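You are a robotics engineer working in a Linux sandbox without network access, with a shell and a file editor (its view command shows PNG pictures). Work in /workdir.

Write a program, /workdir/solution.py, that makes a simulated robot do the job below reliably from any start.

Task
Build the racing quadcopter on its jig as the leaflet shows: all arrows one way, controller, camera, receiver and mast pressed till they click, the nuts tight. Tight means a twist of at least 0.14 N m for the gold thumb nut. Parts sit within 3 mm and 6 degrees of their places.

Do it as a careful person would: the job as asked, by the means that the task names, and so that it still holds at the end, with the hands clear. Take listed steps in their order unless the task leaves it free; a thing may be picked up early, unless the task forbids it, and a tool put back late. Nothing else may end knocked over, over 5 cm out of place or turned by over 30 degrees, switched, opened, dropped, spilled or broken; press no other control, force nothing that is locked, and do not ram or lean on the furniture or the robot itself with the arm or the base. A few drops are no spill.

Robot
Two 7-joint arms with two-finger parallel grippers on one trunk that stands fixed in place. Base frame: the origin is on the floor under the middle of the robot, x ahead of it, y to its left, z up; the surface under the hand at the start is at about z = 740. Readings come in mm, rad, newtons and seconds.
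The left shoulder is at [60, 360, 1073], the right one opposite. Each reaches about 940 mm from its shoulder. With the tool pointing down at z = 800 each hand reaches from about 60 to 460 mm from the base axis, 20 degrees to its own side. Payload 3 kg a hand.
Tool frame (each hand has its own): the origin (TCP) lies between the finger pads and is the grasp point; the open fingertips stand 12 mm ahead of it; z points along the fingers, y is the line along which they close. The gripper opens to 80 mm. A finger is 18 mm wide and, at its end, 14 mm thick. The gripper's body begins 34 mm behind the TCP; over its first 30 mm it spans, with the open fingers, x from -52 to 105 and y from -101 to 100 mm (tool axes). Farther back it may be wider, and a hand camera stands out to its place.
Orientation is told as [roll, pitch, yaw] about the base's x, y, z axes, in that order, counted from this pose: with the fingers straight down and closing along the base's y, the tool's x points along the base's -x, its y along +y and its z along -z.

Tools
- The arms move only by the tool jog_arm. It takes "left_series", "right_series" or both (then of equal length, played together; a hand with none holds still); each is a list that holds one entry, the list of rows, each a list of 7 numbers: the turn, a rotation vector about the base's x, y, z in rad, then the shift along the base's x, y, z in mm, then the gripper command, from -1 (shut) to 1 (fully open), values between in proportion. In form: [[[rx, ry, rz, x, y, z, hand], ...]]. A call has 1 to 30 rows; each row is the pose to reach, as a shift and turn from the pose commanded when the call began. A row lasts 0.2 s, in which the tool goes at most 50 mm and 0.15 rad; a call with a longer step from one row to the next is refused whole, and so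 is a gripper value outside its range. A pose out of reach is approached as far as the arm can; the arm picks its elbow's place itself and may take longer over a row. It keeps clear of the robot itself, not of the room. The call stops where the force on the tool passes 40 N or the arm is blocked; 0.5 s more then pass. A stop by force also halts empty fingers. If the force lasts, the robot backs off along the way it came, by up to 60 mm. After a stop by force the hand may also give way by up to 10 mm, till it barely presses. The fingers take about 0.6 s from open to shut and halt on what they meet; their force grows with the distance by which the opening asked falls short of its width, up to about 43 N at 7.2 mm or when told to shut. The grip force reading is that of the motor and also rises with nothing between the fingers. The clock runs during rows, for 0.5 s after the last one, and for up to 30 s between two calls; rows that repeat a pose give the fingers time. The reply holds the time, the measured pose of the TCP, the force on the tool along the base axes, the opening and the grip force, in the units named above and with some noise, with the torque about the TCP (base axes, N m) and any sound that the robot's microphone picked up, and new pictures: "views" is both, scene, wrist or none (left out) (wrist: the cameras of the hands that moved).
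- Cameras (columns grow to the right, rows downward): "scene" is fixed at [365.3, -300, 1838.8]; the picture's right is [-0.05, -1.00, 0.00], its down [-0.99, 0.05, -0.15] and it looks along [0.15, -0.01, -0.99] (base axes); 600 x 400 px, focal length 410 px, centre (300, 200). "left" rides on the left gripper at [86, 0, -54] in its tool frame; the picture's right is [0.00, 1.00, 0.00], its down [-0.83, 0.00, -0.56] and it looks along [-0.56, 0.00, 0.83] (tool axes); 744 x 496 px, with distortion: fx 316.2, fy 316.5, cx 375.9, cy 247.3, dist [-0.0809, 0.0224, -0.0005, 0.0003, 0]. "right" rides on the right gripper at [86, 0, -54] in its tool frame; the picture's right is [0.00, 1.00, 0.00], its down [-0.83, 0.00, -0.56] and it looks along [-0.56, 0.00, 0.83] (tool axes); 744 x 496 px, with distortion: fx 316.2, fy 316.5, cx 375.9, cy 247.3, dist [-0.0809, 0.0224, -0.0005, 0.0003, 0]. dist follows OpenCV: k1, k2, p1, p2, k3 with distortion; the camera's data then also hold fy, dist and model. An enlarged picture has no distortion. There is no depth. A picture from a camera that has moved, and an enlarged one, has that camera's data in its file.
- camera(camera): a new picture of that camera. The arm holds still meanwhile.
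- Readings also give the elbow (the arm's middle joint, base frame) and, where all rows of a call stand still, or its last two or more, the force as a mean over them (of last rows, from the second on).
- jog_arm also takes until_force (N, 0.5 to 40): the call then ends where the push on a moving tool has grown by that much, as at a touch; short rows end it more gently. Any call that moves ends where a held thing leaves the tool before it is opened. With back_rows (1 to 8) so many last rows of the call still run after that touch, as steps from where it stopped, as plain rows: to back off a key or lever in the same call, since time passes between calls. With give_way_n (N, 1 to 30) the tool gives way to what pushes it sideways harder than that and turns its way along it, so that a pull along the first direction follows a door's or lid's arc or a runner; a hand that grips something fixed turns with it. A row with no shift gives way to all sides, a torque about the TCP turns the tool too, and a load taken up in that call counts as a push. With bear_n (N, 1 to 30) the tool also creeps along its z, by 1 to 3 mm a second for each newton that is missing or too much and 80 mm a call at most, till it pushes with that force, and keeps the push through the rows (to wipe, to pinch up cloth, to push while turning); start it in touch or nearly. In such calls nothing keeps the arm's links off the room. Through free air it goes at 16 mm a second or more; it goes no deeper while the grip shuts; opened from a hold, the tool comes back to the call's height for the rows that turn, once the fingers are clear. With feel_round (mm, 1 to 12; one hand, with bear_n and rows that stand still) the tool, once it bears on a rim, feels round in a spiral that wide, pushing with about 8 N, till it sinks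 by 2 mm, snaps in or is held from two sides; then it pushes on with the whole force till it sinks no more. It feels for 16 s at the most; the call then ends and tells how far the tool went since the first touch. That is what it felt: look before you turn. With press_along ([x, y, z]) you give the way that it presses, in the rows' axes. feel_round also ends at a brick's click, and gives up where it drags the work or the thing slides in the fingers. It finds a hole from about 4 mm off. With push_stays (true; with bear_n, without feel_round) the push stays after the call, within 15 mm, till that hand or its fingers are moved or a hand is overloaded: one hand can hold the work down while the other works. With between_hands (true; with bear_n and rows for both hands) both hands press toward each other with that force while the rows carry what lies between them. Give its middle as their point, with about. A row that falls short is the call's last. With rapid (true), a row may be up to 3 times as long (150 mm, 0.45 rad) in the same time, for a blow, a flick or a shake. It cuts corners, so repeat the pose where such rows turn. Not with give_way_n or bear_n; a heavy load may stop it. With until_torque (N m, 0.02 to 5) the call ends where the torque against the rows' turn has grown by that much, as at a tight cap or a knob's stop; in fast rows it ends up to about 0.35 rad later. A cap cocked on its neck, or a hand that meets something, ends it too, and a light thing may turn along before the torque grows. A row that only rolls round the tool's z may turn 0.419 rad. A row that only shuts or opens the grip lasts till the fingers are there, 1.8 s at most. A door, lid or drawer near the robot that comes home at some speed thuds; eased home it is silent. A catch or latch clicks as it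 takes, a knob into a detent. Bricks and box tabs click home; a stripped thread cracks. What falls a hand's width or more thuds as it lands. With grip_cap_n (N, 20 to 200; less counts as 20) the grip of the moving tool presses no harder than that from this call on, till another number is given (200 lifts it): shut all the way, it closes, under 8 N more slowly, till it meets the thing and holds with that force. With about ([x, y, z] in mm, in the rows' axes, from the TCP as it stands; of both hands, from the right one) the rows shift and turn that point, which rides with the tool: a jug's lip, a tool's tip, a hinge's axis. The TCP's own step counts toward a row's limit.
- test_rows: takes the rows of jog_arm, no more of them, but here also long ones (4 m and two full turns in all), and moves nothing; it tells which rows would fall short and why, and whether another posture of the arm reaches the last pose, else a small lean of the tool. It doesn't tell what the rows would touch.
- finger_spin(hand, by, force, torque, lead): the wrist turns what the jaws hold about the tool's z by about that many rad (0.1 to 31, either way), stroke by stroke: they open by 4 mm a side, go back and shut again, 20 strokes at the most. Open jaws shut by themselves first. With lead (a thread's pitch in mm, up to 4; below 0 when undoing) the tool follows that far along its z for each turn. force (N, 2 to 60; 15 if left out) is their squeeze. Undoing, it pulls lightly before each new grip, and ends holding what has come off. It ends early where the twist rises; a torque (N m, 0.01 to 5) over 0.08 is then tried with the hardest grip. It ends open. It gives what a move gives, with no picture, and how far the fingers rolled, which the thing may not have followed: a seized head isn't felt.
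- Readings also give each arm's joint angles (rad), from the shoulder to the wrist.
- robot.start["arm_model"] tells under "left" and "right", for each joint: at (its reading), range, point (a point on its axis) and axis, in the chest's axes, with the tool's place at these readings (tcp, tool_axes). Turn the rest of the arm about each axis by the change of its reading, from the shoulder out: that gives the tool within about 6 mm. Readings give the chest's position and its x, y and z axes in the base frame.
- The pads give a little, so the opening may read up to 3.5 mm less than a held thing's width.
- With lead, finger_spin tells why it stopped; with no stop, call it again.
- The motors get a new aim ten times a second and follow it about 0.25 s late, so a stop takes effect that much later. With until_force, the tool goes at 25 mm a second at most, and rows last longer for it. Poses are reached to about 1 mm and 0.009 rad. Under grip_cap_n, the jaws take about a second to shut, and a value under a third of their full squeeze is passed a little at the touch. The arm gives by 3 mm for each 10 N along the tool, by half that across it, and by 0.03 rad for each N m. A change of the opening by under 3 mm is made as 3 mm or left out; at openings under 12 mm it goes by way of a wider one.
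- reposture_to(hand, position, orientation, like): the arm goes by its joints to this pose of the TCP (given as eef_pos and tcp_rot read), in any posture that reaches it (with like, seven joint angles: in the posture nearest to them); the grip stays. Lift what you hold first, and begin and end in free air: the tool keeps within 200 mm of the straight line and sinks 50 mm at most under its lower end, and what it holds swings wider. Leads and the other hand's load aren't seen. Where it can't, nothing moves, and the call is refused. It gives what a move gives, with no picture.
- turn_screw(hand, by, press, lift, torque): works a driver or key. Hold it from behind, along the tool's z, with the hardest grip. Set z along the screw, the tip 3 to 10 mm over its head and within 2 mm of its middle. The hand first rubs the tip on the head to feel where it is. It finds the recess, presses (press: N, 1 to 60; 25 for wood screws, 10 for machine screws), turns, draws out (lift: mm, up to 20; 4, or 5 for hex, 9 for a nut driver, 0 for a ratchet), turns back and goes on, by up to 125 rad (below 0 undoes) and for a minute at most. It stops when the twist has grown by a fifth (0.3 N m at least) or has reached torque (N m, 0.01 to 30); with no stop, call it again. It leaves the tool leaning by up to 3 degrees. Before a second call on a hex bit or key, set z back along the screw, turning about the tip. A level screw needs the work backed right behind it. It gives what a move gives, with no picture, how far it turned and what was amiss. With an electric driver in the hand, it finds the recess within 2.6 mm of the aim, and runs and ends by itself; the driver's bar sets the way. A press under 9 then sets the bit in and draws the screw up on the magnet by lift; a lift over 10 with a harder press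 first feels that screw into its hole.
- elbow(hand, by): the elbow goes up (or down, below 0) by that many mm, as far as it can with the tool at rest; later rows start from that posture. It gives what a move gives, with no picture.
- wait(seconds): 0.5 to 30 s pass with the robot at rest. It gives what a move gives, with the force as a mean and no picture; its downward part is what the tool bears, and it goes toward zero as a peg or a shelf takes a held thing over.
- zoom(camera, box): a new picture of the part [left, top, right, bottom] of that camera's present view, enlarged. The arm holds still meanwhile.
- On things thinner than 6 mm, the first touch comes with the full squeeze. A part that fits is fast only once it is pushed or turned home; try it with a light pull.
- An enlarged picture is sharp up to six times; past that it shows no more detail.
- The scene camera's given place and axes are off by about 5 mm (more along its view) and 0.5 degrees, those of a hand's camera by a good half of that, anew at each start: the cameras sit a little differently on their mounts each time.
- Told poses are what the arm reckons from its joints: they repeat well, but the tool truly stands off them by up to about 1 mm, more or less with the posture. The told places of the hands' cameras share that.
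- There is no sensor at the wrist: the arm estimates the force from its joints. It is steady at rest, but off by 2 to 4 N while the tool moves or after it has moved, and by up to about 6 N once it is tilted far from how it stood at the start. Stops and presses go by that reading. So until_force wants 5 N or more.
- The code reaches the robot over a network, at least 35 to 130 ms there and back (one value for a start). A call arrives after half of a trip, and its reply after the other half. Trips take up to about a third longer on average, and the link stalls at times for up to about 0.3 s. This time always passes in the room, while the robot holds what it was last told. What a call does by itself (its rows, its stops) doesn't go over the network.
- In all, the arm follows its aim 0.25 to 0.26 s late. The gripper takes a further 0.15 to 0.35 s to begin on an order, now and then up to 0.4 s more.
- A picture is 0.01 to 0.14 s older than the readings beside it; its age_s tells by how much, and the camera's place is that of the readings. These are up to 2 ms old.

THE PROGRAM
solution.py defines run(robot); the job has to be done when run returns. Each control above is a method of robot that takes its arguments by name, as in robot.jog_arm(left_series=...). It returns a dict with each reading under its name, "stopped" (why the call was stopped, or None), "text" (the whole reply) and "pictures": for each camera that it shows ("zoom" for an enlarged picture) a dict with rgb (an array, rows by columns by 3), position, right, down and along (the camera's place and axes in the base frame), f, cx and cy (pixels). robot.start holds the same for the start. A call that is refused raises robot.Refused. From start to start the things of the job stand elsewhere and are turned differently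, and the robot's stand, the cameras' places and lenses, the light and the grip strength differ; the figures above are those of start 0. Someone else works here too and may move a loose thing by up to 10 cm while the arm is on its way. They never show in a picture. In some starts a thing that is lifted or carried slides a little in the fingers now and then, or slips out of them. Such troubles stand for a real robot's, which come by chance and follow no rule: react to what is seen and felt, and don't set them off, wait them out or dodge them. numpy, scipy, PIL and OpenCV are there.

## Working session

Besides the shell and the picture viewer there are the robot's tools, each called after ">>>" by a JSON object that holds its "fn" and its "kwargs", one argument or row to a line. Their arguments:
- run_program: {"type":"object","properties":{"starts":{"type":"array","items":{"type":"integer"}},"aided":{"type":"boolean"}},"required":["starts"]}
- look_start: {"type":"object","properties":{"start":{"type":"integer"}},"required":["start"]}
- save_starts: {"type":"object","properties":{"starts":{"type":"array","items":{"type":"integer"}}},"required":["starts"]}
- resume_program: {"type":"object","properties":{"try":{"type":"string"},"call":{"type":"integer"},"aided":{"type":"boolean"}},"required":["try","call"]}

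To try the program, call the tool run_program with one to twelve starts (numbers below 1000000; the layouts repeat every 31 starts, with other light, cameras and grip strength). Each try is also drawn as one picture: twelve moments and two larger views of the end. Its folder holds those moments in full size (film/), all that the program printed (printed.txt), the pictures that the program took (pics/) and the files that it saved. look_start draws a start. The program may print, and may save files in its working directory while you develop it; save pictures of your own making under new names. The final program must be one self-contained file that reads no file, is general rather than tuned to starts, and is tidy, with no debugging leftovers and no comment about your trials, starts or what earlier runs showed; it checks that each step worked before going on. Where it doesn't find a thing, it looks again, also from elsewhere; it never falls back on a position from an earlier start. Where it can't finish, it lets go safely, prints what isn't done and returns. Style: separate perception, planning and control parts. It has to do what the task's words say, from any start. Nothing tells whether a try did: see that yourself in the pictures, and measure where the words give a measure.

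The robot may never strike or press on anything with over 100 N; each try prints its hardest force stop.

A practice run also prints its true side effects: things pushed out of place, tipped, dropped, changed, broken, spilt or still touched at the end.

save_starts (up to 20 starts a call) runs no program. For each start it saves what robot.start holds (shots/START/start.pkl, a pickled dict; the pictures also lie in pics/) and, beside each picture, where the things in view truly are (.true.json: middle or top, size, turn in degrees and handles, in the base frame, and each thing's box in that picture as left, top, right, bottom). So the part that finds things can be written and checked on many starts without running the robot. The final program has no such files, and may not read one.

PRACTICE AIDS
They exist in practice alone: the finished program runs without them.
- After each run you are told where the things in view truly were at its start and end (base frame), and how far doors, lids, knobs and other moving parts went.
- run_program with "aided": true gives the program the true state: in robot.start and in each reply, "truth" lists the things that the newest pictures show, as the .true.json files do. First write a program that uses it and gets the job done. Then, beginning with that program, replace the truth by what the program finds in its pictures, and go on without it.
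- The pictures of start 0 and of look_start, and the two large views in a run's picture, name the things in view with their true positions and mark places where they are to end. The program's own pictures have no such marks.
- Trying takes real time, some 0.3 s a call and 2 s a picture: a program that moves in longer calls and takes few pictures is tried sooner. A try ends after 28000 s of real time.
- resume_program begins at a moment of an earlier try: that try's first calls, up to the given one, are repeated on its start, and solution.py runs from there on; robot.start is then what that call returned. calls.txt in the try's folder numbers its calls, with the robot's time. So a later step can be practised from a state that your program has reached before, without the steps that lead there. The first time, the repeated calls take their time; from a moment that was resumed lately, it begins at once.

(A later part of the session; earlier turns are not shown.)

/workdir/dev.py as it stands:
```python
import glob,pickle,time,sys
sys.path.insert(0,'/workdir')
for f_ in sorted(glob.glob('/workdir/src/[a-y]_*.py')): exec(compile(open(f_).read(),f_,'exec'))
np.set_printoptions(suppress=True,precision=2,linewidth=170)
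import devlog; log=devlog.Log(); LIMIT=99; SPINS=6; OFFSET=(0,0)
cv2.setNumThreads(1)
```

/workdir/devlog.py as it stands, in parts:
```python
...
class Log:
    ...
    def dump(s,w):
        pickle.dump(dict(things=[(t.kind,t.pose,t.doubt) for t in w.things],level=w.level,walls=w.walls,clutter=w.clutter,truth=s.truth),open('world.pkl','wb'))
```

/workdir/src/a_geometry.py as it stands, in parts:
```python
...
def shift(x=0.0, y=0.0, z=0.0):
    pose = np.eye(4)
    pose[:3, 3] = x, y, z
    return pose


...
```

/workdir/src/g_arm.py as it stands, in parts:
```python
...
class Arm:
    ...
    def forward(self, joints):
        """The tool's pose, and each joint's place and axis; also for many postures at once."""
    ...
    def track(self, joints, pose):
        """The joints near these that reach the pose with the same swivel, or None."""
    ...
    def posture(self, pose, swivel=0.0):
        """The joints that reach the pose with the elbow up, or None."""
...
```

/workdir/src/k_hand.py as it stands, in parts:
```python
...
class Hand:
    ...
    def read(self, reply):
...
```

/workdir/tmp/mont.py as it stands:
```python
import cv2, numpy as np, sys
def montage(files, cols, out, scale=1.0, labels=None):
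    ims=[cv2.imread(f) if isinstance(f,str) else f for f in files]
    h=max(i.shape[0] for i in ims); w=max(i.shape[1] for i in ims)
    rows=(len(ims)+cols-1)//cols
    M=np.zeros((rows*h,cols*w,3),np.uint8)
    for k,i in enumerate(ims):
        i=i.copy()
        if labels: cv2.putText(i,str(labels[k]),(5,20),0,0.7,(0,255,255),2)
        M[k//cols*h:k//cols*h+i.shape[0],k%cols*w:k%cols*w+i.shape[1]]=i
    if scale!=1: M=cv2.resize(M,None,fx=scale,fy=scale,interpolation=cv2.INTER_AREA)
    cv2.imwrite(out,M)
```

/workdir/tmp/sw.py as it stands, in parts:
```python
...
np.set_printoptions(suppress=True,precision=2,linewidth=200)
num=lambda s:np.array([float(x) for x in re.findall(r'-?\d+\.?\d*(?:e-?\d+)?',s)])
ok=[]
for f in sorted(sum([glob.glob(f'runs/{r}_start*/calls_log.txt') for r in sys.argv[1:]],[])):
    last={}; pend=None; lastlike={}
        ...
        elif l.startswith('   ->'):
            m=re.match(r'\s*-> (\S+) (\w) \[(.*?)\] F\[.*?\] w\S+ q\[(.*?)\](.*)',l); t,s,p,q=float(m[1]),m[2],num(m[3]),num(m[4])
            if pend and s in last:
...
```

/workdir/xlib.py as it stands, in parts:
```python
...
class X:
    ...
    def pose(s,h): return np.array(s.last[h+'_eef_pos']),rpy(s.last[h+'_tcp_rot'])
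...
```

```bash
cd /workdir; cat src/i_grasp.py src/j_tactics.py
```

```text
# =====================================================================================
# Planning, part 3: grasps, ways to let go, and strokes that draw a far part nearer
# =====================================================================================

Grasp = namedtuple("Grasp", "pose opening pinch firm roomy cost")
Release = namedtuple("Release", "turns cost pose rest")
Stroke = namedtuple("Stroke", "start pull cost")
LEANS = np.array([0, 15, -15, 28, -26, -34, 40, 49, 55]) * DEG  # about the closing line; above zero the camera goes up
LEAN_AT_RELEASE = {"standoff": 9 * DEG, "mast": 9 * DEG, "nut": 15 * DEG, "camera": 20 * DEG, "receiver": 20 * DEG,
                   "controller": 30 * DEG, "power board": 30 * DEG}
HOES = ("orange arm", "white arm")


def tool_frame(across, ahead):
    pose = np.eye(4)
    ahead = unit(ahead - (ahead @ across) * across)
    pose[:3, :3] = np.c_[cross(across, ahead), across, ahead]
    return pose


def pinch_poses(pose, pinch):
    """Each way to set the fingers at this pinch of a part: the tool's pose, its lean, whether it is square on, and
    the slope of the line between the two faces."""
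    point, upright = apply(pose, pinch.point), pose[2, 2] > 0.85
    lines = np.outer((1, -1), unit(np.array(pinch.axis, float))) if pinch.axis else at_height(circle(0, 0, 1, 24), 0)
    for across in lines @ pose[:3, :3].T:
        if abs(across[2]) > (0.45 if pinch.axis or upright else 0.14):
            continue
        if upright:
            yield shift(*point) @ tool_frame(across, -pose[:3, 2]) @ shift(z=pinch.sink - 12), 0.0, True, across[2]
        for closing in [unit(across * [1, 1, 0])] * int(abs(across[2]) < 0.27) + [across] * int(abs(across[2]) > 0.14):
            for lean in LEANS[int(pose[2, 2] > 0.9995):]:
                inset = shift(4.5 * np.clip(lean / 0.5, -1, 1), 0, pinch.sink * (1 - 0.3 * abs(lean)) - 12)
                yield shift(*point) @ tool_frame(closing, -UP) @ turn(y=lean) @ inset, lean, False, across[2]


def skew_pinches(thing):
    """Pinches along every level line through a small part that is not round from above."""
    if thing.shape.radius > 45 or thing.kind in ROUND and abs(thing.pose[2, 2]) > 0.7:
        return []
    middle = np.r_[thing.shape.solids[0].middle[:2], thing.shape.middle[2]]
    points, pinches = part_points(thing.kind) - middle, []
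    for line in at_height(circle(0, 0, 1, 24)[:12], 0):
        along, aside = np.array([line, cross(UP, line)]) @ thing.pose[:3, :3]
        extent = points[np.abs(points @ aside) < 11] @ along
        point = middle + along * (extent.max() + extent.min()) / 2
        pinches.append(Pinch(tuple(point), tuple(along), np.ptp(extent), 5, 0.8, 2.5, True))
    return pinches


def grasps(world, thing, things, pinches):
    """The grasps at these pinches of a part at which the hand touches none of these things, cheapest first."""
    found, spare = [], 0 if "plate" in thing.kind else 1
    for pinch in pinches:
        options = list(pinch_poses(thing.pose, pinch))
        if not options:
            continue
        poses = np.array([option[0] for option in options])
        slants = np.array([option[3] for option in options]) - poses[:, 2, 1]
        limit = (apply(thing.pose, pinch.point)[2] - placed(poses, PAD[PAD[:, 1] == 0])[..., 2].min(1)
                 - np.abs(slants) * pinch.width / 2 - pinch.least + 1e-6)
        misses = world.misses[thing.kind, pinch.axis, pinch.width]
        shut = np.maximum(finger_rise(world, poses, pinch.width, things) + spare, palm_rise(world, poses, things + [thing]))
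        todo = np.flatnonzero(shut < limit)
        for play, price in ((13, 0.0), (7.5, 0.5)):
            opening = min(pinch.width + play, FULLY_OPEN)
            if not len(todo):
                break
            rise = np.maximum(shut[todo], finger_rise(world, poses[todo], opening, things + [thing]) + spare).clip(0)
            fits = rise < limit[todo]
            chosen, rise, todo = todo[fits], rise[fits], todo[~fits]
            if not len(chosen):
                continue
            final = poses[chosen].copy()
            final[:, 2, 3] += rise
            palm = placed(final, PALM_POINTS[::3])
            roomy = palm_rise(world, final, things, ROOMY) < 0
            price = price + 0.5 * (finger_rise(world, final, opening, things, WIDE) > 1) + 0.5 * ~roomy
            price = price + 1.5 * ((world.clutter_at(palm) > palm[..., 2]).sum(1) > 2)
            for pose, index, room, extra in zip(final, chosen, roomy, price + rise / 8 + 1.5 * misses):
                _, lean, square, _ = options[index]
                firm = square and pinch.cost < 1 and misses < 2
                found.append(Grasp(pose, opening, pinch, firm, room, pinch.cost + abs(lean) * 1.5 + extra))
    return sorted(found, key=lambda grasp: grasp.cost)


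def load_of(thing, tool, pinch):
    """The load as the fingers leave it when they shut at that pinch: square between their pads."""
    hold = inverse(tool) @ thing.pose
    point = apply(hold, pinch.point)
    if pinch.axis:
        line = hold[:3, :3] @ unit(np.array(pinch.axis, float))
        spin = cross(line * np.sign(line[1]), ACROSS) * ([0, 0, 1] if "plate" in thing.kind else 1)
    else:
        spin = cross(hold[:3, 2], hold[:3, 2] * [1, 0, 1])
    hold = shift(*point * [1, 0, 1]) @ turn(*spin) @ shift(*-point) @ hold
    if thing.kind == "standoff" and hold[2, 2] > 0:  # its two ends are alike
        hold = hold @ shift(z=30) @ turn(x=np.pi)
    return Load(thing, hold, pinch)


def seat_options(world, seat, load):
    """The ways to bring a part to its seat, as (cost, tool pose, opening at which to let go), cheapest first."""
    spins = np.linspace(0, 2 * np.pi, 24, endpoint=False) if seat.kind in ROUND else [0]
    poses = np.array([world.jig.pose @ seat.pose @ turn(z=spin) @ inverse(load.hold) for spin in spins])
    things, width = world.fixed() + world.to_come(seat), load.pinch.width
    shut, options = hand_rise(world, poses, width, things), {}
    for play, price in ((5, 1.0), (8, 0.4), (13, 0.0)):
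        opening = min(width + play, FULLY_OPEN)
        rise = np.maximum(shut, finger_rise(world, poses, opening, things))
        price = price + 0.5 * (finger_rise(world, poses, opening, things, WIDE) > 0.5)
        options.update({k: (price[k], poses[k], opening) for k in np.flatnonzero(rise < 0.6)})
    return sorted(options.values(), key=lambda option: option[0])


@functools.cache
def turns_to_upright(kind):
    """For each rest of a part, how many times it has to be set down anew until it stands upright."""
    ups = [rest[2, :3] for rest in rests(kind)]
    lines = [unit(np.array(pinch.axis or ALONG, float)) for pinch in PINCHES[kind]]
    counts = [0] + [4] * (len(ups) - 1)
    for _, (a, b) in itertools.product(range(3), itertools.permutations(range(len(ups)), 2)):
        if ups[a] @ ups[b] > -0.3 and any(abs(line @ ups[a]) < 0.3 and abs(line @ ups[b]) < 0.3 for line in lines):
            counts[a] = min(counts[a], counts[b] + 1)
    return counts


def opening_for(load):
    return min(load.pinch.width + 9, FULLY_OPEN)


def releases(level, load):
    """The ways to set the load down at the origin of a bare table, best first. A skew load keeps its side down."""
    kind, found = load.thing.kind, []
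    hand = np.vstack([finger_points(opening_for(load))[::2], PALM_POINTS[::3]])
    margins = np.where(hand[:, 2] < -33, 3.0, 0.2)
    for number, rest in enumerate(rests(kind)):
        if kind in ROUND and number:
            down = inverse(load.hold)[:2, 2]
            rest = rest @ turn(z=np.arctan2(-rest[2, 1], -rest[2, 0]) - np.arctan2(down[1], down[0]))
        tool = rest @ inverse(load.hold)
        if abs(tool[2, 1]) > 0.45 or load.pinch.skew and number != rest_of(kind, load.thing.pose):
            continue
        for lean in np.arange(0, LEAN_AT_RELEASE.get(kind, 6 * DEG) + 1e-6, 3 * DEG):
            pose = turn(*tool[:3, 1] * lean * np.sign(cross(tool[:3, 2], -UP) @ tool[:3, 1])) @ rest
            pose = raised(pose, -apply(pose, load.thing.shape.corners)[:, 2].min())
            drop = max(0.0, (margins - apply(pose @ inverse(load.hold), hand)[:, 2]).max())
            if drop < (2.5 if load.thing.shape.radius < 50 else 7) and (pose @ inverse(load.hold))[2, 2] < -0.35:
                found.append(Release(turns_to_upright(kind)[number], 4 * lean + drop / 3, raised(pose, level + drop), raised(rest, level)))
                break
    return sorted(found, key=lambda release: release[:2])


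def free_spots(world, thing, shoulders, avoid):
    """Places on the bare table, within easy reach from these shoulders, that have room for a part; best first."""
    jig, pitch = world.jig.middle, 5.0
    places = np.stack(np.mgrid[jig[0] - 340:jig[0] + 150:pitch, jig[1] - 420:jig[1] + 520:pitch], -1)
    taken = world.heights(places, WIDE, world.others(thing)) > world.level + 1
    taken |= world.clutter_at(places) > world.level + 1
    taken |= (np.abs(places - jig[:2]) < np.abs(world.jig.high - jig)[:2] + 15).all(-1)
    room = distance_transform_edt(np.pad(~taken, 1))[1:-1, 1:-1] * pitch
    reach = np.array([norm(places - shoulder[:2]) for shoulder in shoulders])
    cost = (-np.minimum(room - 0.8 * thing.shape.radius, 40) / 12 + np.maximum(reach.max(0) - 660, 0) / 30 + np.maximum(420 - reach.min(0), 0) / 30
            + norm(places - thing.middle[:2]) / 600 + norm(places - jig[:2]) / 400)
    for out, distance in world.walls:
        cost += np.maximum(130 - distance + places @ out[:2], 0) / 30
    for other in avoid:
        cost += np.maximum(150 + thing.shape.radius / 2 - norm(places - other.middle[:2]), 0) / 15
    cost[(room < min(thing.shape.radius, 34) + 4) | (reach.max(0) > 780)] = np.inf
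    spots = []
    while len(spots) < 16 and np.isfinite(cost.min()):
        spots.append(places[np.unravel_index(cost.argmin(), cost.shape)])
        cost[norm(places - spots[-1]) < 35] = np.inf
    return spots


def is_hoe(load):
    """Whether a motor arm is held by its motor so that its bar slopes away from the hand."""
    bar = -load.hold[:3, 0]
    return load.thing.kind in HOES and bar[2] > 0.4 and abs(bar[1]) < 0.55 and inverse(load.hold)[0, 3] > 80


def strokes(world, load, target, shoulder, things):
    """The ways to lower the bar's end behind a far part and to draw that toward the shoulder, cheapest first."""
    home, points, found = np.arctan2(*(shoulder - target.middle)[1::-1]), apply(target.pose, part_points(target.kind)), []
    bar, tip = apply(load.hold, part_points(load.thing.kind)), SHAPES[load.thing.kind].corners[:, 0].min()
    aims = [apply(target.pose, pinch.point) for pinch in PINCHES[target.kind] if pinch.cost < 1][:3 if target.shape.radius > 50 else 1]
    for aim, aside in itertools.product(aims, (0, 10, -10, 20, -20, 30, -30, 42, -42)):
        frame = flat(*aim[:2], target.low[2], home + aside * DEG)
        pulls = np.arange(8, 121, 8)
        path = world.heights(points[:, :2] + pulls[:, None, None] * frame[:2, 0], WIDE, things).max(1) < target.low[2] + 1
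        length = pulls[np.cumprod(path) > 0].max(initial=0) - 12
        band = apply(inverse(frame), points)
        band = band[np.abs(band[:, 1]) < 10]
        for slope in np.array([38, 32, 26, 21]) * DEG if length > 30 else []:
            behind = (band[:, 0] - (band[:, 2] + 0.5) / np.tan(slope)).min() - 2
            start = frame @ shift(behind, 0, 2.5) @ turn(y=-slope) @ shift(-tip) @ inverse(load.hold)
            poses = np.array([shift(*frame[:3, 0] * pull) @ start for pull in np.linspace(0, length + 6, 12)])
            clear = (hand_rise(world, poses, load.pinch.width, things, WIDE) < -2) & (world.rise(placed(poses, bar), WIDE, things) < -1)
            pull = (length + 6) * (np.cumprod(clear).sum() - 1) / 11
            if pull > 35 and hand_rise(world, poses[:1], load.pinch.width, [target], WIDE)[0] < -2:
                found.append(Stroke(start, pull * frame[:3, 0], abs(aside) / 40 - 3 * slope - pull / 40))
    return sorted(found, key=lambda stroke: stroke.cost)
# =====================================================================================
# Planning, part 4: what to do next with a part.
# A goal is what the part is wanted for: a seat to fill, or a far part to draw nearer with it.
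# =====================================================================================

Move = namedtuple("Move", "side grasp direct")  # direct: in this grasp the part can serve its goal at once
EASY_STRETCH = 688.0


def turn_between(start, end):
    return norm(step_between(start, end)[3:])


class Tactics:
    def __init__(self, world, planners):
        self.world, self.planners, self.verdicts = world, planners, {}

    def nearest_side(self, thing):
        return min(self.planners, key=lambda side: norm(thing.middle - self.planners[side].arm.shoulder))

    def side_for(self, goal):
        return self.nearest_side(goal) if isinstance(goal, Thing) else "right"

    def last_seat(self, thing):
        return self.world.open_seats(thing.kind)[-1]

    def strain(self, side, pose):
        return max(0.0, self.planners[side].arm.stretch(pose) - EASY_STRETCH) / 10

    def easy(self, side, grasp):
        return grasp.roomy and self.strain(side, grasp.pose) == 0

    def can_take(self, side, grasp):
        """Whether the arm gets to the grasp, to the place above it, and to the place from which it looks at it."""
        planner = self.planners[side]
        if not planner.reaches(grasp.pose):
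            return False
        poses = planner.viewpoint(grasp.pose), planner.hover(grasp.pose, FULLY_OPEN, None)
        return poses[0] is not None and planner.reaches(*poses, grasp.pose)

    def all_grasps(self, thing, things):
        """Pairs of side and grasp that are not plainly too far; the skew ones come last."""
        for pinches in (PINCHES[thing.kind], skew_pinches(thing)):
            for grasp, side in itertools.product(grasps(self.world, thing, things, pinches), ("right", "left")):
                if self.planners[side].arm.stretch(grasp.pose) < WRIST_REACH:
                    yield side, grasp

    def seat_poses(self, seat, load, start):
        """The (tool pose, opening to let go) pairs with which the right hand can seat the load, best first."""
        options = seat_options(self.world, seat, load)
        options.sort(key=lambda option: option[0] + 0.1 * turn_between(start, option[1]) + 0.15 * abs(heading_of(option[1])))
        return ((pose, opening) for _, pose, opening in options if self.planners["right"].reaches(pose))

    def strokes(self, target, load, things):
        """The strokes on a far part that the nearer arm can make with this load, best first."""
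        side = self.nearest_side(target)
        planner = self.planners[side]
        options = strokes(self.world, load, target, planner.arm.shoulder, things)
        options.sort(key=lambda stroke: stroke.cost + self.strain(side, stroke.start))
        return (stroke for stroke in options
                if planner.reaches(stroke.start, raised(stroke.start, 40), shift(*stroke.pull) @ stroke.start))

    def serves(self, thing, grasp, goal):
        load = load_of(thing, grasp.pose, grasp.pinch)
        if isinstance(goal, Thing):
            return is_hoe(load) and any(self.strokes(goal, load, self.world.others(thing, goal)))
        return grasp.firm and any(self.seat_poses(goal, load, grasp.pose))

    def first_release(self, thing, grasp):
        load = load_of(thing, grasp.pose, grasp.pinch)
        return next(iter(releases(self.world.level, load)), None)

    def promising(self, thing, goal, things):
        """Whether a part that lay there could next be used for the goal, or at least be turned toward upright."""
        side, turns = self.side_for(goal), turns_to_upright(thing.kind)[rest_of(thing.kind, thing.pose)]
        for grasp in grasps(self.world, thing, things, PINCHES[thing.kind]):
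            if self.easy(side, grasp):
                release = turns and self.first_release(thing, grasp)
                useful = release and release.turns < turns if turns else self.serves(thing, grasp, goal)
                if useful and self.can_take(side, grasp):
                    return True
        return False

    def set_downs(self, side, load, start, goal, avoid=(), picky=True):
        """Tool poses at which to let go of the load, each with the part's pose then; if picky, one nearer to its goal."""
        world, thing, planner = self.world, load.thing, self.planners[side]
        things = world.others(thing)
        later = things + ([] if isinstance(goal, Thing) else world.to_come(goal))
        spots = free_spots(world, thing, [planner.arm.shoulder, self.planners[self.side_for(goal)].arm.shoulder], avoid)
        for release, spot in itertools.product(releases(world.level, load)[:2], spots):
            ahead = heading_of(start) - heading_of(release.pose @ inverse(load.hold))
            frames = np.array([flat(*spot, 0, ahead + k * np.pi / 6) for k in sorted(range(-6, 6), key=abs)])
            tools, points = frames @ release.pose @ inverse(load.hold), placed(frames @ release.rest, part_points(thing.kind))
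            free = world.heights(points[..., :2], ROOMY, things).max(1) < world.level + 1
            free &= (world.clutter_at(points) > world.level + 1).mean(1) < 0.1
            free &= hand_rise(world, tools, opening_for(load), things, WIDE) < 0.6
            usable = ((tool, frame @ release.rest) for frame, tool in zip(frames[free], tools[free])
                      if self.strain(side, tool) == 0 and planner.reaches(tool, raised(tool, 80))
                      and (not picky or self.promising(Thing(thing.kind, frame @ release.rest, 2.0), goal, later)))
            yield from itertools.islice(usable, 2)

    def ways_to_be_rid_of(self, side, load, start, goal, avoid):
        """Set-downs that bring the load nearer to its goal, then any others, and last the place that it came from."""
        for picky in (True, False):
            yield from itertools.islice(self.set_downs(side, load, start, goal, avoid, picky), 4)
        tool = load.thing.pose @ inverse(load.hold)
        rise = max(0.0, hand_rise(self.world, tool[None], load.pinch.width, self.world.others(load.thing))[0])
        if rise < 6:
            yield raised(tool, rise), load.thing.pose

    def direct_moves(self, thing, goal, start):
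        side, options = self.side_for(goal), grasps(self.world, thing, self.world.others(thing), PINCHES[thing.kind])
        for grasp in sorted(options, key=lambda grasp: self.effort(side, grasp, start)):
            if self.strain(side, grasp.pose) < 3 and self.serves(thing, grasp, goal) and self.can_take(side, grasp):
                yield Move(side, grasp, True)

    def effort(self, side, grasp, start):
        return (grasp.cost + 0.25 * turn_between(start, grasp.pose) + 0.1 * abs(heading_of(grasp.pose))
                + self.strain(side, grasp.pose) + 0.3 * (side == "left"))

    def moves(self, thing, goal, at_once, starts):
        """The ways to take a part with the hands that stand at these starts, best first."""
        if at_once and self.side_for(goal) in starts:
            yield from self.direct_moves(thing, goal, starts[self.side_for(goal)])
        ranked = []
        for side, grasp in self.all_grasps(thing, self.world.others(thing)):
            release = side in starts and self.first_release(thing, grasp)
            if release:
                ranked.append((10 * release.turns + release.cost + self.effort(side, grasp, starts[side]), side, grasp))
        reachable = (entry for entry in sorted(ranked, key=lambda entry: entry[0]) if self.can_take(*entry[1:]))
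        for _, side, grasp in itertools.islice(reachable, 12):
            load = load_of(thing, grasp.pose, grasp.pinch)
            if any(self.set_downs(side, load, grasp.pose, goal)):
                yield Move(side, grasp, False)

    def awkward(self, thing):
        """Whether a part would be hard to take, if it stayed where it is until its turn."""
        place = thing.kind, *np.round(thing.middle / 4)
        if place not in self.verdicts:
            later = self.world.fixed() + self.world.to_come(self.last_seat(thing))
            self.verdicts[place] = not any(self.easy(side, grasp) and self.can_take(side, grasp)
                                           for side, grasp in self.all_grasps(thing, later))
        return self.verdicts[place]

    def fewest_in_the_way(self, thing, ways):
        """The loose parts that block that one of the ways which has the fewest; a way is a test for one part."""
        near = [other for other in self.world.loose() if other is not thing and norm(other.middle - thing.middle) < 330]
        return min(([other for other in near if blocks(other)] for blocks in itertools.islice(ways, 25)), key=len, default=None)

    def pinch_blockers(self, thing):
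        """The loose parts that keep the hands from a part; None if no hand would reach it even without them."""
        return self.fewest_in_the_way(thing, (
            lambda other, grasp=grasp: hand_rise(self.world, grasp.pose[None], grasp.opening, [other])[0] > 0.05
            for side, grasp in self.all_grasps(thing, self.world.fixed())
            if self.planners[side].reaches(grasp.pose)))

    def stroke_blockers(self, target):
        """The loose parts that are in the way of drawing a far part nearer; None if it cannot be done anyhow."""
        hoe = Thing(HOES[0], np.eye(4), 0.0)
        pinch = PINCHES[hoe.kind][-1]
        loads = [load_of(hoe, pose, pinch) for pose, lean, _, _ in pinch_poses(hoe.pose, pinch) if round(lean / DEG) in (-34, 49, 55)]

        def blocks(other, stroke, load):
            shares = np.linspace(0, min(1, 70 / norm(stroke.pull)), 8)[:, None, None]
            points = np.vstack([apply(target.pose, part_points(target.kind)) + UP, apply(stroke.start, np.vstack(
                [apply(load.hold, part_points(hoe.kind)), finger_points(pinch.width), PALM_POINTS]))]) + shares * stroke.pull
            return (other.heights(points, WIDE + 2) > points[..., 2] - 3).any()

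        return self.fewest_in_the_way(target, (
            functools.partial(blocks, stroke=stroke, load=load) for load in filter(is_hoe, loads)
            for stroke in itertools.islice(self.strokes(target, load, self.world.fixed()), 12)))
```

```bash
cd /workdir; python3 tmp/sw.py 020 021 | cut -c1-220; cat tmp/mock.py | head -120
```

```text
start62/ 5.2 r [ 420.2 -553.8 1071.6] [ 0.01 -0.5 ] -> [ 575.31 -219.48 1012.86] [0.25 0.1  0.   2.06 0.04 1.13 0.23] got [0.13 0.24] 5.2 s 
start65/ REFUSED [ 731.3 -326.6 1050. ] [ 0.35 -3.32] -> [ 656.63 -370.77  777.09] [0.02 0.64 0.   1.97 2.6  0.19 0.43]
start101 87.3 r [ 510.  -189.9  885.2] [0.02 0.45] -> [ 480.43 -255.56  765.53] [ 0.29  0.43  0.    2.7   0.16 -0.25 -0.02] got [-0.07  0.1 ] 1.7 s 
start101 392.4 r [ 524.3 -372.4  785.4] [ 0.01 -1.29] -> [ 510.14 -189.98  905.4 ] [ 0.35  0.08  0.01  2.46 -0.    0.6  -0.92] got [ 0.14 -0.91] 1.9 s 
start105 REFUSED [ 750.7 -472.1 1015.9] [0.05 1.2 ] -> [ 695.22 -521.09  894.43] [-0.03  0.65  0.    1.71 -1.06  1.21 -0.85]
start107 4.2 r [ 538.2 -351.3 1059.8] [0.01 0.02] -> [ 577.69 -220.85 1012.27] [0.25 0.11 0.   2.06 0.04 1.13 0.23] got [0.13 0.24] 4.2 s 
start107 REFUSED [ 538.4 -314.7  832.6] [-0.33 -1.92] -> [ 542.74 -315.82  886.53] [0.01 0.62 0.   1.7  0.18 1.72 0.17]
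start108 55.6 r [ 495.3 -471.8  788.1] [-0.01 -0.4 ] -> [ 489.67 -381.34  885.89] [ 0.64  0.02 -0.65  2.61 -0.49  0.56  1.96] got [-0.43  1.97] 4.6 s 
start108 433.1 r [ 721.8 -507.7  788.1] [-0.32  1.78] -> [ 611.58 -265.03  886.23] [ 0.21  0.52  0.    1.79 -0.14  1.28 -3.38] got [ 0.22 -0.23] 4.2 s stopped (right hand): the arm
start108 435.4 r [ 696.8 -422.8  811.9] [ 0.22 -0.23] -> [ 678.96 -314.93  766.23] [ 0.14  0.71  0.    2.15  0.34 -0.19 -0.21] got [-0.05  0.01] 1.7 s ['the right forearm leant on
start108 REFUSED [ 548.1 -317.   834.3] [-0.01  0.21] -> [ 528.41 -265.51  888.26] [ 1.07  0.22 -0.65  2.47  1.89 -0.   -1.61]
start108 788.8 l [ 509.6  189.6 1009.4] [-0.01  0.2 ] -> [424.21 -47.57 767.72] [ 1.47  0.69 -0.65  2.34 -0.61 -0.18  1.35] got [-0.61  1.15] 3.4 s 
start109 466.7 r [ 807.9 -390.8  788.3] [-0.03 -3.12] -> [ 845.48 -392.64  781.35] [-0.01  1.08  0.    1.57  0.14 -0.36 -3.23] got [-0.05 -3.1 ] 1.5 s 
start109 REFUSED [ 845.9 -392.3  787.2] [-0.08 -3.08] -> [ 558.08 -267.62  884.84] [0.08 0.17 0.   2.47 1.75 0.64 0.68]
start109 674.3 r [ 714.8 -399.5  787. ] [ 0.   -3.46] -> [ 711.11 -401.54  812.54] [-0.09  0.63  0.    1.96  2.26  0.49  0.53] got [-0.07  0.97] 7.1 s stopped (right hand): the arm
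start110 REFUSED [ 509.6 -190.1  985. ] [ 0.07 -1.24] -> [ 410.07 -121.59  765.62] [ 0.62  0.37  0.    2.55 -2.64  0.5  -0.16]
start110 112.8 r [ 410.6 -121.7  772.8] [ 0.27 -0.31] -> [ 389.43 -125.13  906.41] [ 0.6  -0.04  0.    2.57  0.1   0.82  0.27] got [0.17 0.27] 4.4 s 
start110 115.3 r [ 389.6 -125.3  906.6] [0.17 0.27] -> [ 397.4  -137.52  906.41] [ 0.6  -0.04  0.    2.57 -0.1   0.82 -0.27] got [ 0.17 -0.28] 1.7 s 
start110 389.5 r [ 545.9 -461.1  785.1] [-0.01  0.71] -> [ 510.14 -189.78  905.1 ] [ 0.37  0.08 -0.01  2.46  0.    0.6   1.29] got [0.12 1.3 ] 2.3 s 
start95/ 11.5 l [359.6 519.9 999.9] [ 0.01 -0.49] -> [486.68 172.33 999.11] [0.36 0.07 0.   2.13 0.15 1.34 0.29] got [0.13 0.3 ] 8.6 s 
start96/ REFUSED [ 672.1 -275.8  796.8] [0.03 0.53] -> [ 738.38 -316.51 1072.13] [-0.25  0.25  0.3   1.88  0.29  0.69 -3.31]
start99/ 527.3 r [ 674.5 -501.7  788.5] [-0.67  1.74] -> [ 663.79 -313.51  886.52] [ 0.1   0.65  0.    1.56 -0.07  1.38 -3.27] got [ 0.36 -0.91] 4.4 s stopped (right hand): the arm
3124 max dq7 [5.28 5.29 5.33 5.34 5.35 5.36 5.36 5.38 5.4  5.41 5.45 5.46] max q5 [2.38 2.39 2.45 2.46 2.46 2.53 2.56 2.58 2.61 2.66 2.7  2.71] q7 range [-3.55 -3.55 -3.54 -3.54 -3.54  1.98  2.    2.01] [-0.45 -0.26 -0.2
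"""kinematic stand-in for the robot: python3 tmp/mock.py [-v] layouts"""
exec(open('/workdir/tmp/load.py').read())
V='-v' in sys.argv
class L:
    t=0; notes=[]
    def __call__(s,*a):
        if a[0]=='take' and (a[3]!='direct' or abs(a[7])>8): s.notes.append(f"{a[1].replace(' ','')[:7]}:{a[2][0]}{dict(direct='',skew='~',relay='>')[a[3]]}"+(f"{a[7]}" if abs(a[7])>8 else '')+(f"!{a[9]}" if a[9]>688 else ''))
        if a[0]=='stroke': s.notes.append(f'HOE({a[1]},{norm(a[3]):.0f},{a[4]},{a[5]})')
        if V and a[0] in('take','set down','stroke','blocked','tidy'): print(*a,flush=True)
    def say(s,*a): print('   !',*a,flush=True)
    def __getattr__(s,k): return lambda *a:None
log=L(); LIMIT=99; SPINS=6; OFFSET=(0,0)
def jog(h,steps,**o):
    p0=h.pose; h.stopped=None
    for st in steps:
        q=h.arm.track(h.joints,moved(p0,np.array(st)))
        if q is None or h.arm.slack(q)<-0.9: print('   ! IK fail',h.side,moved(p0,np.array(st))[:3,3]); break
        h.joints=q; h.pose=moved(p0,np.array(st))
    log.t+=.2*len(steps)+.6; h.width=h.opening if h.opening else h.expect
def use(h,tool,**a):
    h.stopped='torque asked for'
    if tool=='reposture_to':
        q=np.array(a['like']); log.t+=.9+1.31*np.abs(q-h.joints).max(); h.joints=q; h.pose=h.arm.forward(q)[0]; h.stopped=None
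        if V and abs(q[2])>.1: print('   swivel',q[2])
Hand.jog=jog; Hand.use=use
_p=Handler.pinch
def pinch(s,h,t,g): h.expect=g.pinch.width-1.5; return _p(s,h,t,g)
Handler.pinch=pinch
def inspect(s,h,t):
    t.put(t.pose,.4)
    for o in s.world.loose():
        if o.doubt>1 and norm(o.middle-t.middle)<45: o.put(o.pose,.8)
    return True
Scout.inspect=inspect; Scout.measure_load=lambda s,h,v=None:True; Scout.finds_seated=lambda *a:True; Scout.take_stock=lambda *a:None
Handler.press_home=lambda *a:True
def search(s,kind,near=None): raise Unfinished('search '+kind)
Scout.search=search
def again(s,t,near):
    if not s.look_at(near): print('   ! no view',near)
    t.put(t.pose,2)
Scout.find_again=again
class FV:
    def behind(s,b): return s
Hand.look=lambda h,a=None:FV(); build_fit=lambda w,v:Fit(w.jig.pose,1,0)
def setup(n):
    global J
    class R: start=pickle.load(open(f'shots/{n}/start.pkl','rb'))
    J=Job(R); d=pickle.load(open(f'worlds/{n}.pkl','rb')); w=J.world
    w.things=[Thing(*t) for t in d['things']]; w.jig=w.things[0]; w.level,w.walls,w.clutter=d['level'],d['walls'],d['clutter']
    for h in J.rig.hands.values(): h.pose=PARKS[h.side]; h.joints=h.arm.posture(h.pose)
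    J.rig.working=None
    return J
if __name__=='__main__':
  for n in [int(a) for a in sys.argv[1:] if a[0]!='-']:
    setup(n); t0=time.time(); log.t=0; log.notes=[]; print('==',n,flush=True)
    try:
        for seat in SEATS: J.fill(seat)
        J.withdraw()
    except Unfinished as e: print('   FAILED',e,20-len(J.world.open_seats()))
    print('  ',' '.join(log.notes),f'sim {log.t:.0f} cpu {time.time()-t0:.0f}',flush=True)
```

```bash
cd /workdir; ls runs/021_start108 | grep -v '^v[0-9]' ; grep -n -B6 -A6 '\-> 433.1' runs/021_start108/calls_log.txt | cut -c1-420; grep -n ' 42[0-9]\.\| 43[0-5]\.' runs/021_start108/calls.txt | cut -c1-300 | head -20; python3 -c "
import pickle
s=pickle.load(open('shots/4/start.pkl','rb')); print(s['arm_model']['right'])"
```

```text
calls.txt
calls_log.txt
film
film.png
log.txt
pics
printed.txt
solution.py
world.pkl
743- 426.7 gripped 37.7 38.6
744-   jog right n=3 last=[ 0.  0.  0.  0.  0. 12. -1.] {}
745-   -> 427.9 r [ 721.4 -508.   767.7] F[-2.4  0.7 -0.4] w37.7 q[-0.31  1.8 ]   
746-   jog right n=1 last=[ 0.  0.  0.  0.  0. 20. -1.] {}
747-   -> 428.9 r [ 721.8 -507.7  788.1] F[-1.7  1.   0.5] w37.7 q[-0.32  1.78]   
748-   jog right n=1 last=[ 611.58 -265.03  886.23    0.21    0.52    0.      1.79   -0.14    1.28   -3.38] swing
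749:   -> 433.1 r [ 696.9 -422.4  812.3] F[ 2.4  0.8 -0.1] w37.7 q[ 0.22 -0.23] stopped (right hand): the arm was blocked (forearm on something outside) ['the right forearm leant on something, up to 49 N'] 
750- 433.1 travel right stopped (right hand): the arm was blocked (forearm on something outside); the commanded pose is now the measured one [ 697. -422.  812.] [ 679. -315.  766.]
751-   jog right n=3 last=[ 0.  0.  0.  0.  0.  0. -1.] {}
752-   -> 433.7 r [ 696.8 -422.8  811.9] F[2.2 0.9 0.3] w37.7 q[ 0.22 -0.23] stopped in row 1 (right hand): the arm was blocked (forearm on something outside) ['the right forearm leant on something, up to 20 N'] 
753-   jog right n=1 last=[ 678.96 -314.93  766.23    0.14    0.71    0.      2.15    0.34   -0.19   -0.21] swing
754-   -> 435.4 r [ 678.9 -315.2  766.2] F[ 1.6  1.  -0.6] w37.7 q[-0.05  0.01]  ['the right forearm leant on something, up to 8 N'] 
755- 435.4 set down receiver [ 678.72 -306.82  739.26] -26 0
315:315 421.2 s reposture_to
316:316 422.4 s jog_arm
317:317 423.5 s jog_arm
318:318 424.9 s jog_arm
319:319 426.7 s jog_arm
320:320 427.9 s jog_arm
321:321 428.9 s jog_arm
322:322 433.1 s reposture_to
323:323 433.7 s jog_arm
324:324 435.4 s reposture_to
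{'at': [-0.00698, -0.32952, 0.08255, 2.64644, 0.03229, 0.82257, 0.04346], 'range': [[-2.86234, 2.86234], [-1.72788, 1.72788], [-2.86234, 2.86234], [0.10472, 3.03687], [-2.86234, 2.86234], [-0.57596, 3.12414], [-3.64774, 2.07694]], 'point': [[60.0, -360.0, 0.0], [60.0, -360.0, 0.0], [-42.3, -359.3, 299.0], [35.6, -353.0, 325.6], [372.9, -334.4, 125.3], [372.9, -334.4, 125.3], [461.0, -330.4, 18.4]], 'axis': [[0.0, 0.0, 1.0], [0.007, 1.0, 0.0], [-0.3237, 0.0023, 0.9462], [-0.071, 0.9971, -0.0267], [0.7332, 0.034, -0.6792], [-0.0491, 0.9988, -0.003], [0.0017, -0.0029, -1.0]], 'slides': [False, False, False, False, False, False, False], 'tcp': [461.1, -330.7, -81.6], 'tool_axes': [[-1.0, -0.0057, -0.0017], [-0.0057, 1.0, -0.0029], [0.0017, -0.0029, -1.0]]}
```

```bash
cd /workdir; cat > tmp/cases.py <<'E'
exec(open('/workdir/tmp/load.py').read())
import re
num=lambda s:np.array([float(x) for x in re.findall(r'-?\d+\.?\d*(?:e-?\d+)?',s)])
cases=[]
for f in sorted(sum([glob.glob(f'runs/{r}_start*/calls_log.txt') for r in sys.argv[1:]],[])):
    st=pickle.load(open('shots/4/start.pkl','rb')); arms={s[0]:Arm(st,s) for s in ('left','right')}
    last={}; pend=None; lastlike={}
    for l in open(f):
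        if l.rstrip().endswith('swing'):
            pend=(l.split()[1][0],num(l[l.index('last='):]))
        elif 'refused' in l and pend or l.startswith('   ->'):
            bad=None
            if 'refused' in l: bad='refused'
            else:
                m=re.match(r'\s*-> (\S+) (\w) \[(.*?)\] F\[.*?\] w\S+ q\[(.*?)\](.*)',l); t,s,p,q=float(m[1]),m[2],num(m[3]),num(m[4])
                if pend and 'blocked' in m[5]: bad='hit'
            if bad:
                a=arms[pend[0]]; j=lastlike[pend[0]].copy(); pose=a.forward(j)[0]; pose[:3,3]=last[pend[0]][1]; j[2]=last[pend[0]][2][0]; j=a.track(j,pose)
                print(f[9:17],bad,j,last[pend[0]][2],'->',pend[1][3:]); cases.append((f[9:17],bad,j,pend[1][3:]))
            if pend: lastlike[pend[0]]=pend[1][3:]
            pend=None
            if 'refused' not in l: last[s]=(t,p,q)
pickle.dump(cases,open('tmp/cases.pkl','wb'))
E
export OMP_NUM_THREADS=1; python3 tmp/cases.py 020 021
```

```text
start65/ refused [-0.3   0.29  0.35  1.83  0.07  0.8  -3.3 ] [ 0.35 -3.32] -> [0.02 0.64 0.   1.97 2.6  0.19 0.43]
start105 refused [-0.23  0.33  0.05  1.94  1.56  0.47  1.2 ] [0.05 1.2 ] -> [-0.03  0.65  0.    1.71 -1.06  1.21 -0.85]
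start107 refused [ 0.59  0.33 -0.33  2.41  1.93  0.11 -1.92] [-0.33 -1.92] -> [0.01 0.62 0.   1.7  0.18 1.72 0.17]
start108 hit [ 0.13  0.82 -0.32  1.71 -0.38  0.64  1.79] [-0.32  1.78] -> [ 0.21  0.52  0.    1.79 -0.14  1.28 -3.38]
start108 refused [-0.    0.67 -0.01  1.75  0.25  1.55  0.21] [-0.01  0.21] -> [ 1.07  0.22 -0.65  2.47  1.89 -0.   -1.61]
start109 refused [ 0.02  1.06 -0.08  1.58 -0.01 -0.35 -3.04] [-0.08 -3.08] -> [0.08 0.17 0.   2.47 1.75 0.64 0.68]
start109 hit [-0.01  0.97  0.    1.28 -0.18  1.33 -3.47] [ 0.   -3.46] -> [-0.09  0.63  0.    1.96  2.26  0.49  0.53]
start110 refused [ 0.1  -0.09  0.07  2.51 -1.99 -0.07 -1.23] [ 0.07 -1.24] -> [ 0.62  0.37  0.    2.55 -2.64  0.5  -0.16]
start96/ refused [0.09 0.6  0.03 2.04 2.18 0.46 0.54] [0.03 0.53] -> [-0.25  0.25  0.3   1.88  0.29  0.69 -3.31]
start99/ hit [ 0.48  0.86 -0.67  1.84  0.08  0.68  1.74] [-0.67  1.74] -> [ 0.1   0.65  0.    1.56 -0.07  1.38 -3.27]
```

```bash
cd /workdir; cat > solution.py <<'E'
exec(open('/workdir/dev.py').read())
def run(robot):
    cases=pickle.load(open('/workdir/tmp/cases.pkl','rb')); job=Job(robot); h=job.rig.hands['right']; l=job.rig.hands['left']
    def go(h,q):
        pose=h.arm.forward(q)[0]; t=log.t
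        try:
            r=robot.reposture_to(hand=h.side,position=pose[:3,3].tolist(),orientation=Rotation.from_matrix((pose@TOOL_DOWN)[:3,:3]).as_euler('xyz').tolist(),like=q.tolist())
            h.read(r); return 'ok' if np.abs(h.joints-q).max()<0.1 else f'OTHER {h.joints} {log.t-t:.1f} {r["stopped"]}'
        except robot.Refused as e: return 'REFUSED '+str(e)
    go(l,l.arm.posture(shift(200,650,1000)@TOOL_DOWN))
    for d1 in (0.7,):
        for name,bad,a,b in cases:
            a=a+[d1,0,0,0,0,0,0]; b=b+[d1,0,0,0,0,0,0]
            up=lambda q:q-[0,.3,0,0,0,0,0]
            for q in [up(h.joints)]+list(np.linspace(up(h.joints),up(a),5)[1:])+[a]: r=go(h,q)
            print(name,bad,'start',r,'|',go(h,b))
E
```

```text
(no output)
```

>>> {"fn": "run_program", "kwargs": {
  "starts": [108],
  "aided": true
}}

```text
start 108: the program ran to its end; ended at 159 s after 71 calls; force stops 1, the hardest at 57 N; side effects: none; picture: runs/022_start108/film.png
truly, at the start (base frame, mm): bottom plate middle [745.0, 118.0, 781.0], turned -90.0 degrees; orange motor arm middle [458.0, -200.0, 757.0], turned 134.0 degrees; orange motor arm middle [505.0, -342.0, 757.0], turned -59.0 degrees; white motor arm middle [585.0, -350.0, 757.0], turned -90.0 degrees; white motor arm middle [692.0, -350.0, 757.0], turned -92.0 degrees; grey deck plate middle [510.0, 66.0, 761.0], turned 103.0 degrees; blue power board middle [756.0, -450.0, 744.0], turned 101.0 degrees; purple standoff middle [738.0, 243.0, 755.0], turned -144.0 degrees; purple standoff middle [582.0, 27.0, 755.0], turned -102.0 degrees; purple standoff middle [512.0, -94.0, 755.0], turned 89.0 degrees; purple standoff middle [790.0, -25.0, 755.0], turned 138.0 degrees; top plate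 middle [860.0, 186.0, 746.0], turned 73.0 degrees; red flight controller middle [644.0, -479.0, 745.0], turned -103.0 degrees; yellow nose camera middle [406.0, -458.0, 749.0], turned 70.0 degrees; green tail receiver middle [722.0, -508.0, 748.0], turned 3.0 degrees; white compass mast middle [746.0, 289.0, 762.0], turned -91.0 degrees
truly, at the end (base frame, mm): bottom plate middle [744.0, 115.0, 781.0], turned -87.0 degrees; orange motor arm middle [458.0, -200.0, 757.0], turned 134.0 degrees; orange motor arm middle [505.0, -342.0, 757.0], turned -59.0 degrees; white motor arm middle [585.0, -350.0, 757.0], turned -90.0 degrees; white motor arm middle [692.0, -350.0, 757.0], turned -92.0 degrees; grey deck plate middle [509.0, 68.0, 761.0], turned 102.0 degrees; blue power board middle [756.0, -450.0, 744.0], turned 101.0 degrees; purple standoff middle [738.0, 243.0, 755.0], turned -144.0 degrees; purple standoff middle [569.0, 35.0, 746.0], turned -124.0 degrees; purple standoff middle [512.0, -94.0, 755.0], turned 89.0 degrees; purple standoff middle [790.0, -25.0, 755.0], turned 138.0 degrees; top plate middle [860.0, 186.0, 746.0], turned 73.0 degrees; red flight controller middle [644.0, -479.0, 745.0], turned -103.0 degrees; yellow nose camera middle [406.0, -458.0, 749.0], turned 70.0 degrees; green tail receiver middle [722.0, -508.0, 748.0], turned 3.0 degrees; white compass mast middle [746.0, 289.0, 762.0], turned -91.0 degrees
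start65/ refused start ok | ok
start105 refused start ok | ok
start107 refused start ok | ok
start108 hit start ok | ok
start108 refused start ok | ok
start109 refused start ok | ok
start109 hit start ok | ok
start110 refused start ok | ok
start96/ refused start ok | ok
start99/ hit start ok | OTHER [ 1.05  0.82 -0.47  1.74  0.02  0.86  0.31] 3.3 stopped (right hand): the force on the tool passed its limit at 57 N (the readings are from after the stop); the commanded pose is now the measured one
```

```bash
cd /workdir; sed -i 's/for d1 in (0.7,):/for d1 in (0.0,0.1):/' solution.py; sed -i 's/print(name,bad,/print(d1,name,bad,/' solution.py
```

```text
(no output)
```

>>> {"fn": "run_program", "kwargs": {
  "starts": [108],
  "aided": true
}}

```text
start 108: the program ran to its end; ended at 312 s after 141 calls; force stops 6, the hardest at 47 N; side effects: none; picture: runs/023_start108/film.png
truly, at the start (base frame, mm): bottom plate middle [745.0, 118.0, 781.0], turned -90.0 degrees; orange motor arm middle [458.0, -200.0, 757.0], turned 134.0 degrees; orange motor arm middle [505.0, -342.0, 757.0], turned -59.0 degrees; white motor arm middle [585.0, -350.0, 757.0], turned -90.0 degrees; white motor arm middle [692.0, -350.0, 757.0], turned -92.0 degrees; grey deck plate middle [510.0, 66.0, 761.0], turned 103.0 degrees; blue power board middle [756.0, -450.0, 744.0], turned 101.0 degrees; purple standoff middle [738.0, 243.0, 755.0], turned -144.0 degrees; purple standoff middle [582.0, 27.0, 755.0], turned -102.0 degrees; purple standoff middle [512.0, -94.0, 755.0], turned 89.0 degrees; purple standoff middle [790.0, -25.0, 755.0], turned 138.0 degrees; top plate middle [860.0, 186.0, 746.0], turned 73.0 degrees; red flight controller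 middle [644.0, -479.0, 745.0], turned -103.0 degrees; yellow nose camera middle [406.0, -458.0, 749.0], turned 70.0 degrees; green tail receiver middle [722.0, -508.0, 748.0], turned 3.0 degrees; white compass mast middle [746.0, 289.0, 762.0], turned -91.0 degrees
truly, at the end (base frame, mm): bottom plate middle [745.0, 118.0, 781.0], turned -90.0 degrees; orange motor arm middle [454.0, -190.0, 757.0], turned 135.0 degrees; orange motor arm middle [505.0, -342.0, 757.0], turned -59.0 degrees; white motor arm middle [585.0, -350.0, 757.0], turned -90.0 degrees; white motor arm middle [673.0, -314.0, 757.0], turned -124.0 degrees; grey deck plate middle [510.0, 66.0, 761.0], turned 103.0 degrees; blue power board middle [756.0, -450.0, 744.0], turned 101.0 degrees; purple standoff middle [738.0, 243.0, 755.0], turned -144.0 degrees; purple standoff middle [582.0, 27.0, 755.0], turned -102.0 degrees; purple standoff middle [512.0, -94.0, 755.0], turned 89.0 degrees; purple standoff middle [790.0, -25.0, 755.0], turned 138.0 degrees; top plate middle [860.0, 186.0, 746.0], turned 73.0 degrees; red flight controller middle [644.0, -479.0, 745.0], turned -103.0 degrees; yellow nose camera middle [406.0, -458.0, 749.0], turned 70.0 degrees; green tail receiver middle [722.0, -508.0, 748.0], turned 3.0 degrees; white compass mast middle [746.0, 289.0, 762.0], turned -91.0 degrees
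0.0 start65/ refused start ok | ok
0.0 start105 refused start OTHER [-0.12  0.21  0.06  1.93  1.94  0.3   0.9 ] 1.1 stopped (right hand): the force on the tool passed its limit at 47 N (the readings are from after the stop); the commanded pose is now the measured one | ok
0.0 start107 refused start ok | ok
0.0 start108 hit start ok | ok
0.0 start108 refused start ok | ok
0.0 start109 refused start OTHER [ 0.04  0.97 -0.13  1.58 -0.13 -0.36 -2.9 ] 1.3 stopped (right hand): the force on the tool passed its limit at 40 N (the readings are from after the stop); the commanded pose is now the measured one | ok
0.0 start109 hit start ok | ok
0.0 start110 refused start ok | ok
0.0 start96/ refused start ok | ok
0.0 start99/ hit start ok | ok
0.1 start65/ refused start ok | ok
0.1 start105 refused start ok | ok
0.1 start107 refused start ok | ok
0.1 start108 hit start ok | ok
0.1 start108 refused start ok | ok
0.1 start109 refused start ok | ok
0.1 start109 hit start ok | ok
0.1 start110 refused start ok | ok
0.1 start96/ refused start ok | ok
0.1 start99/ hit start ok | ok
```

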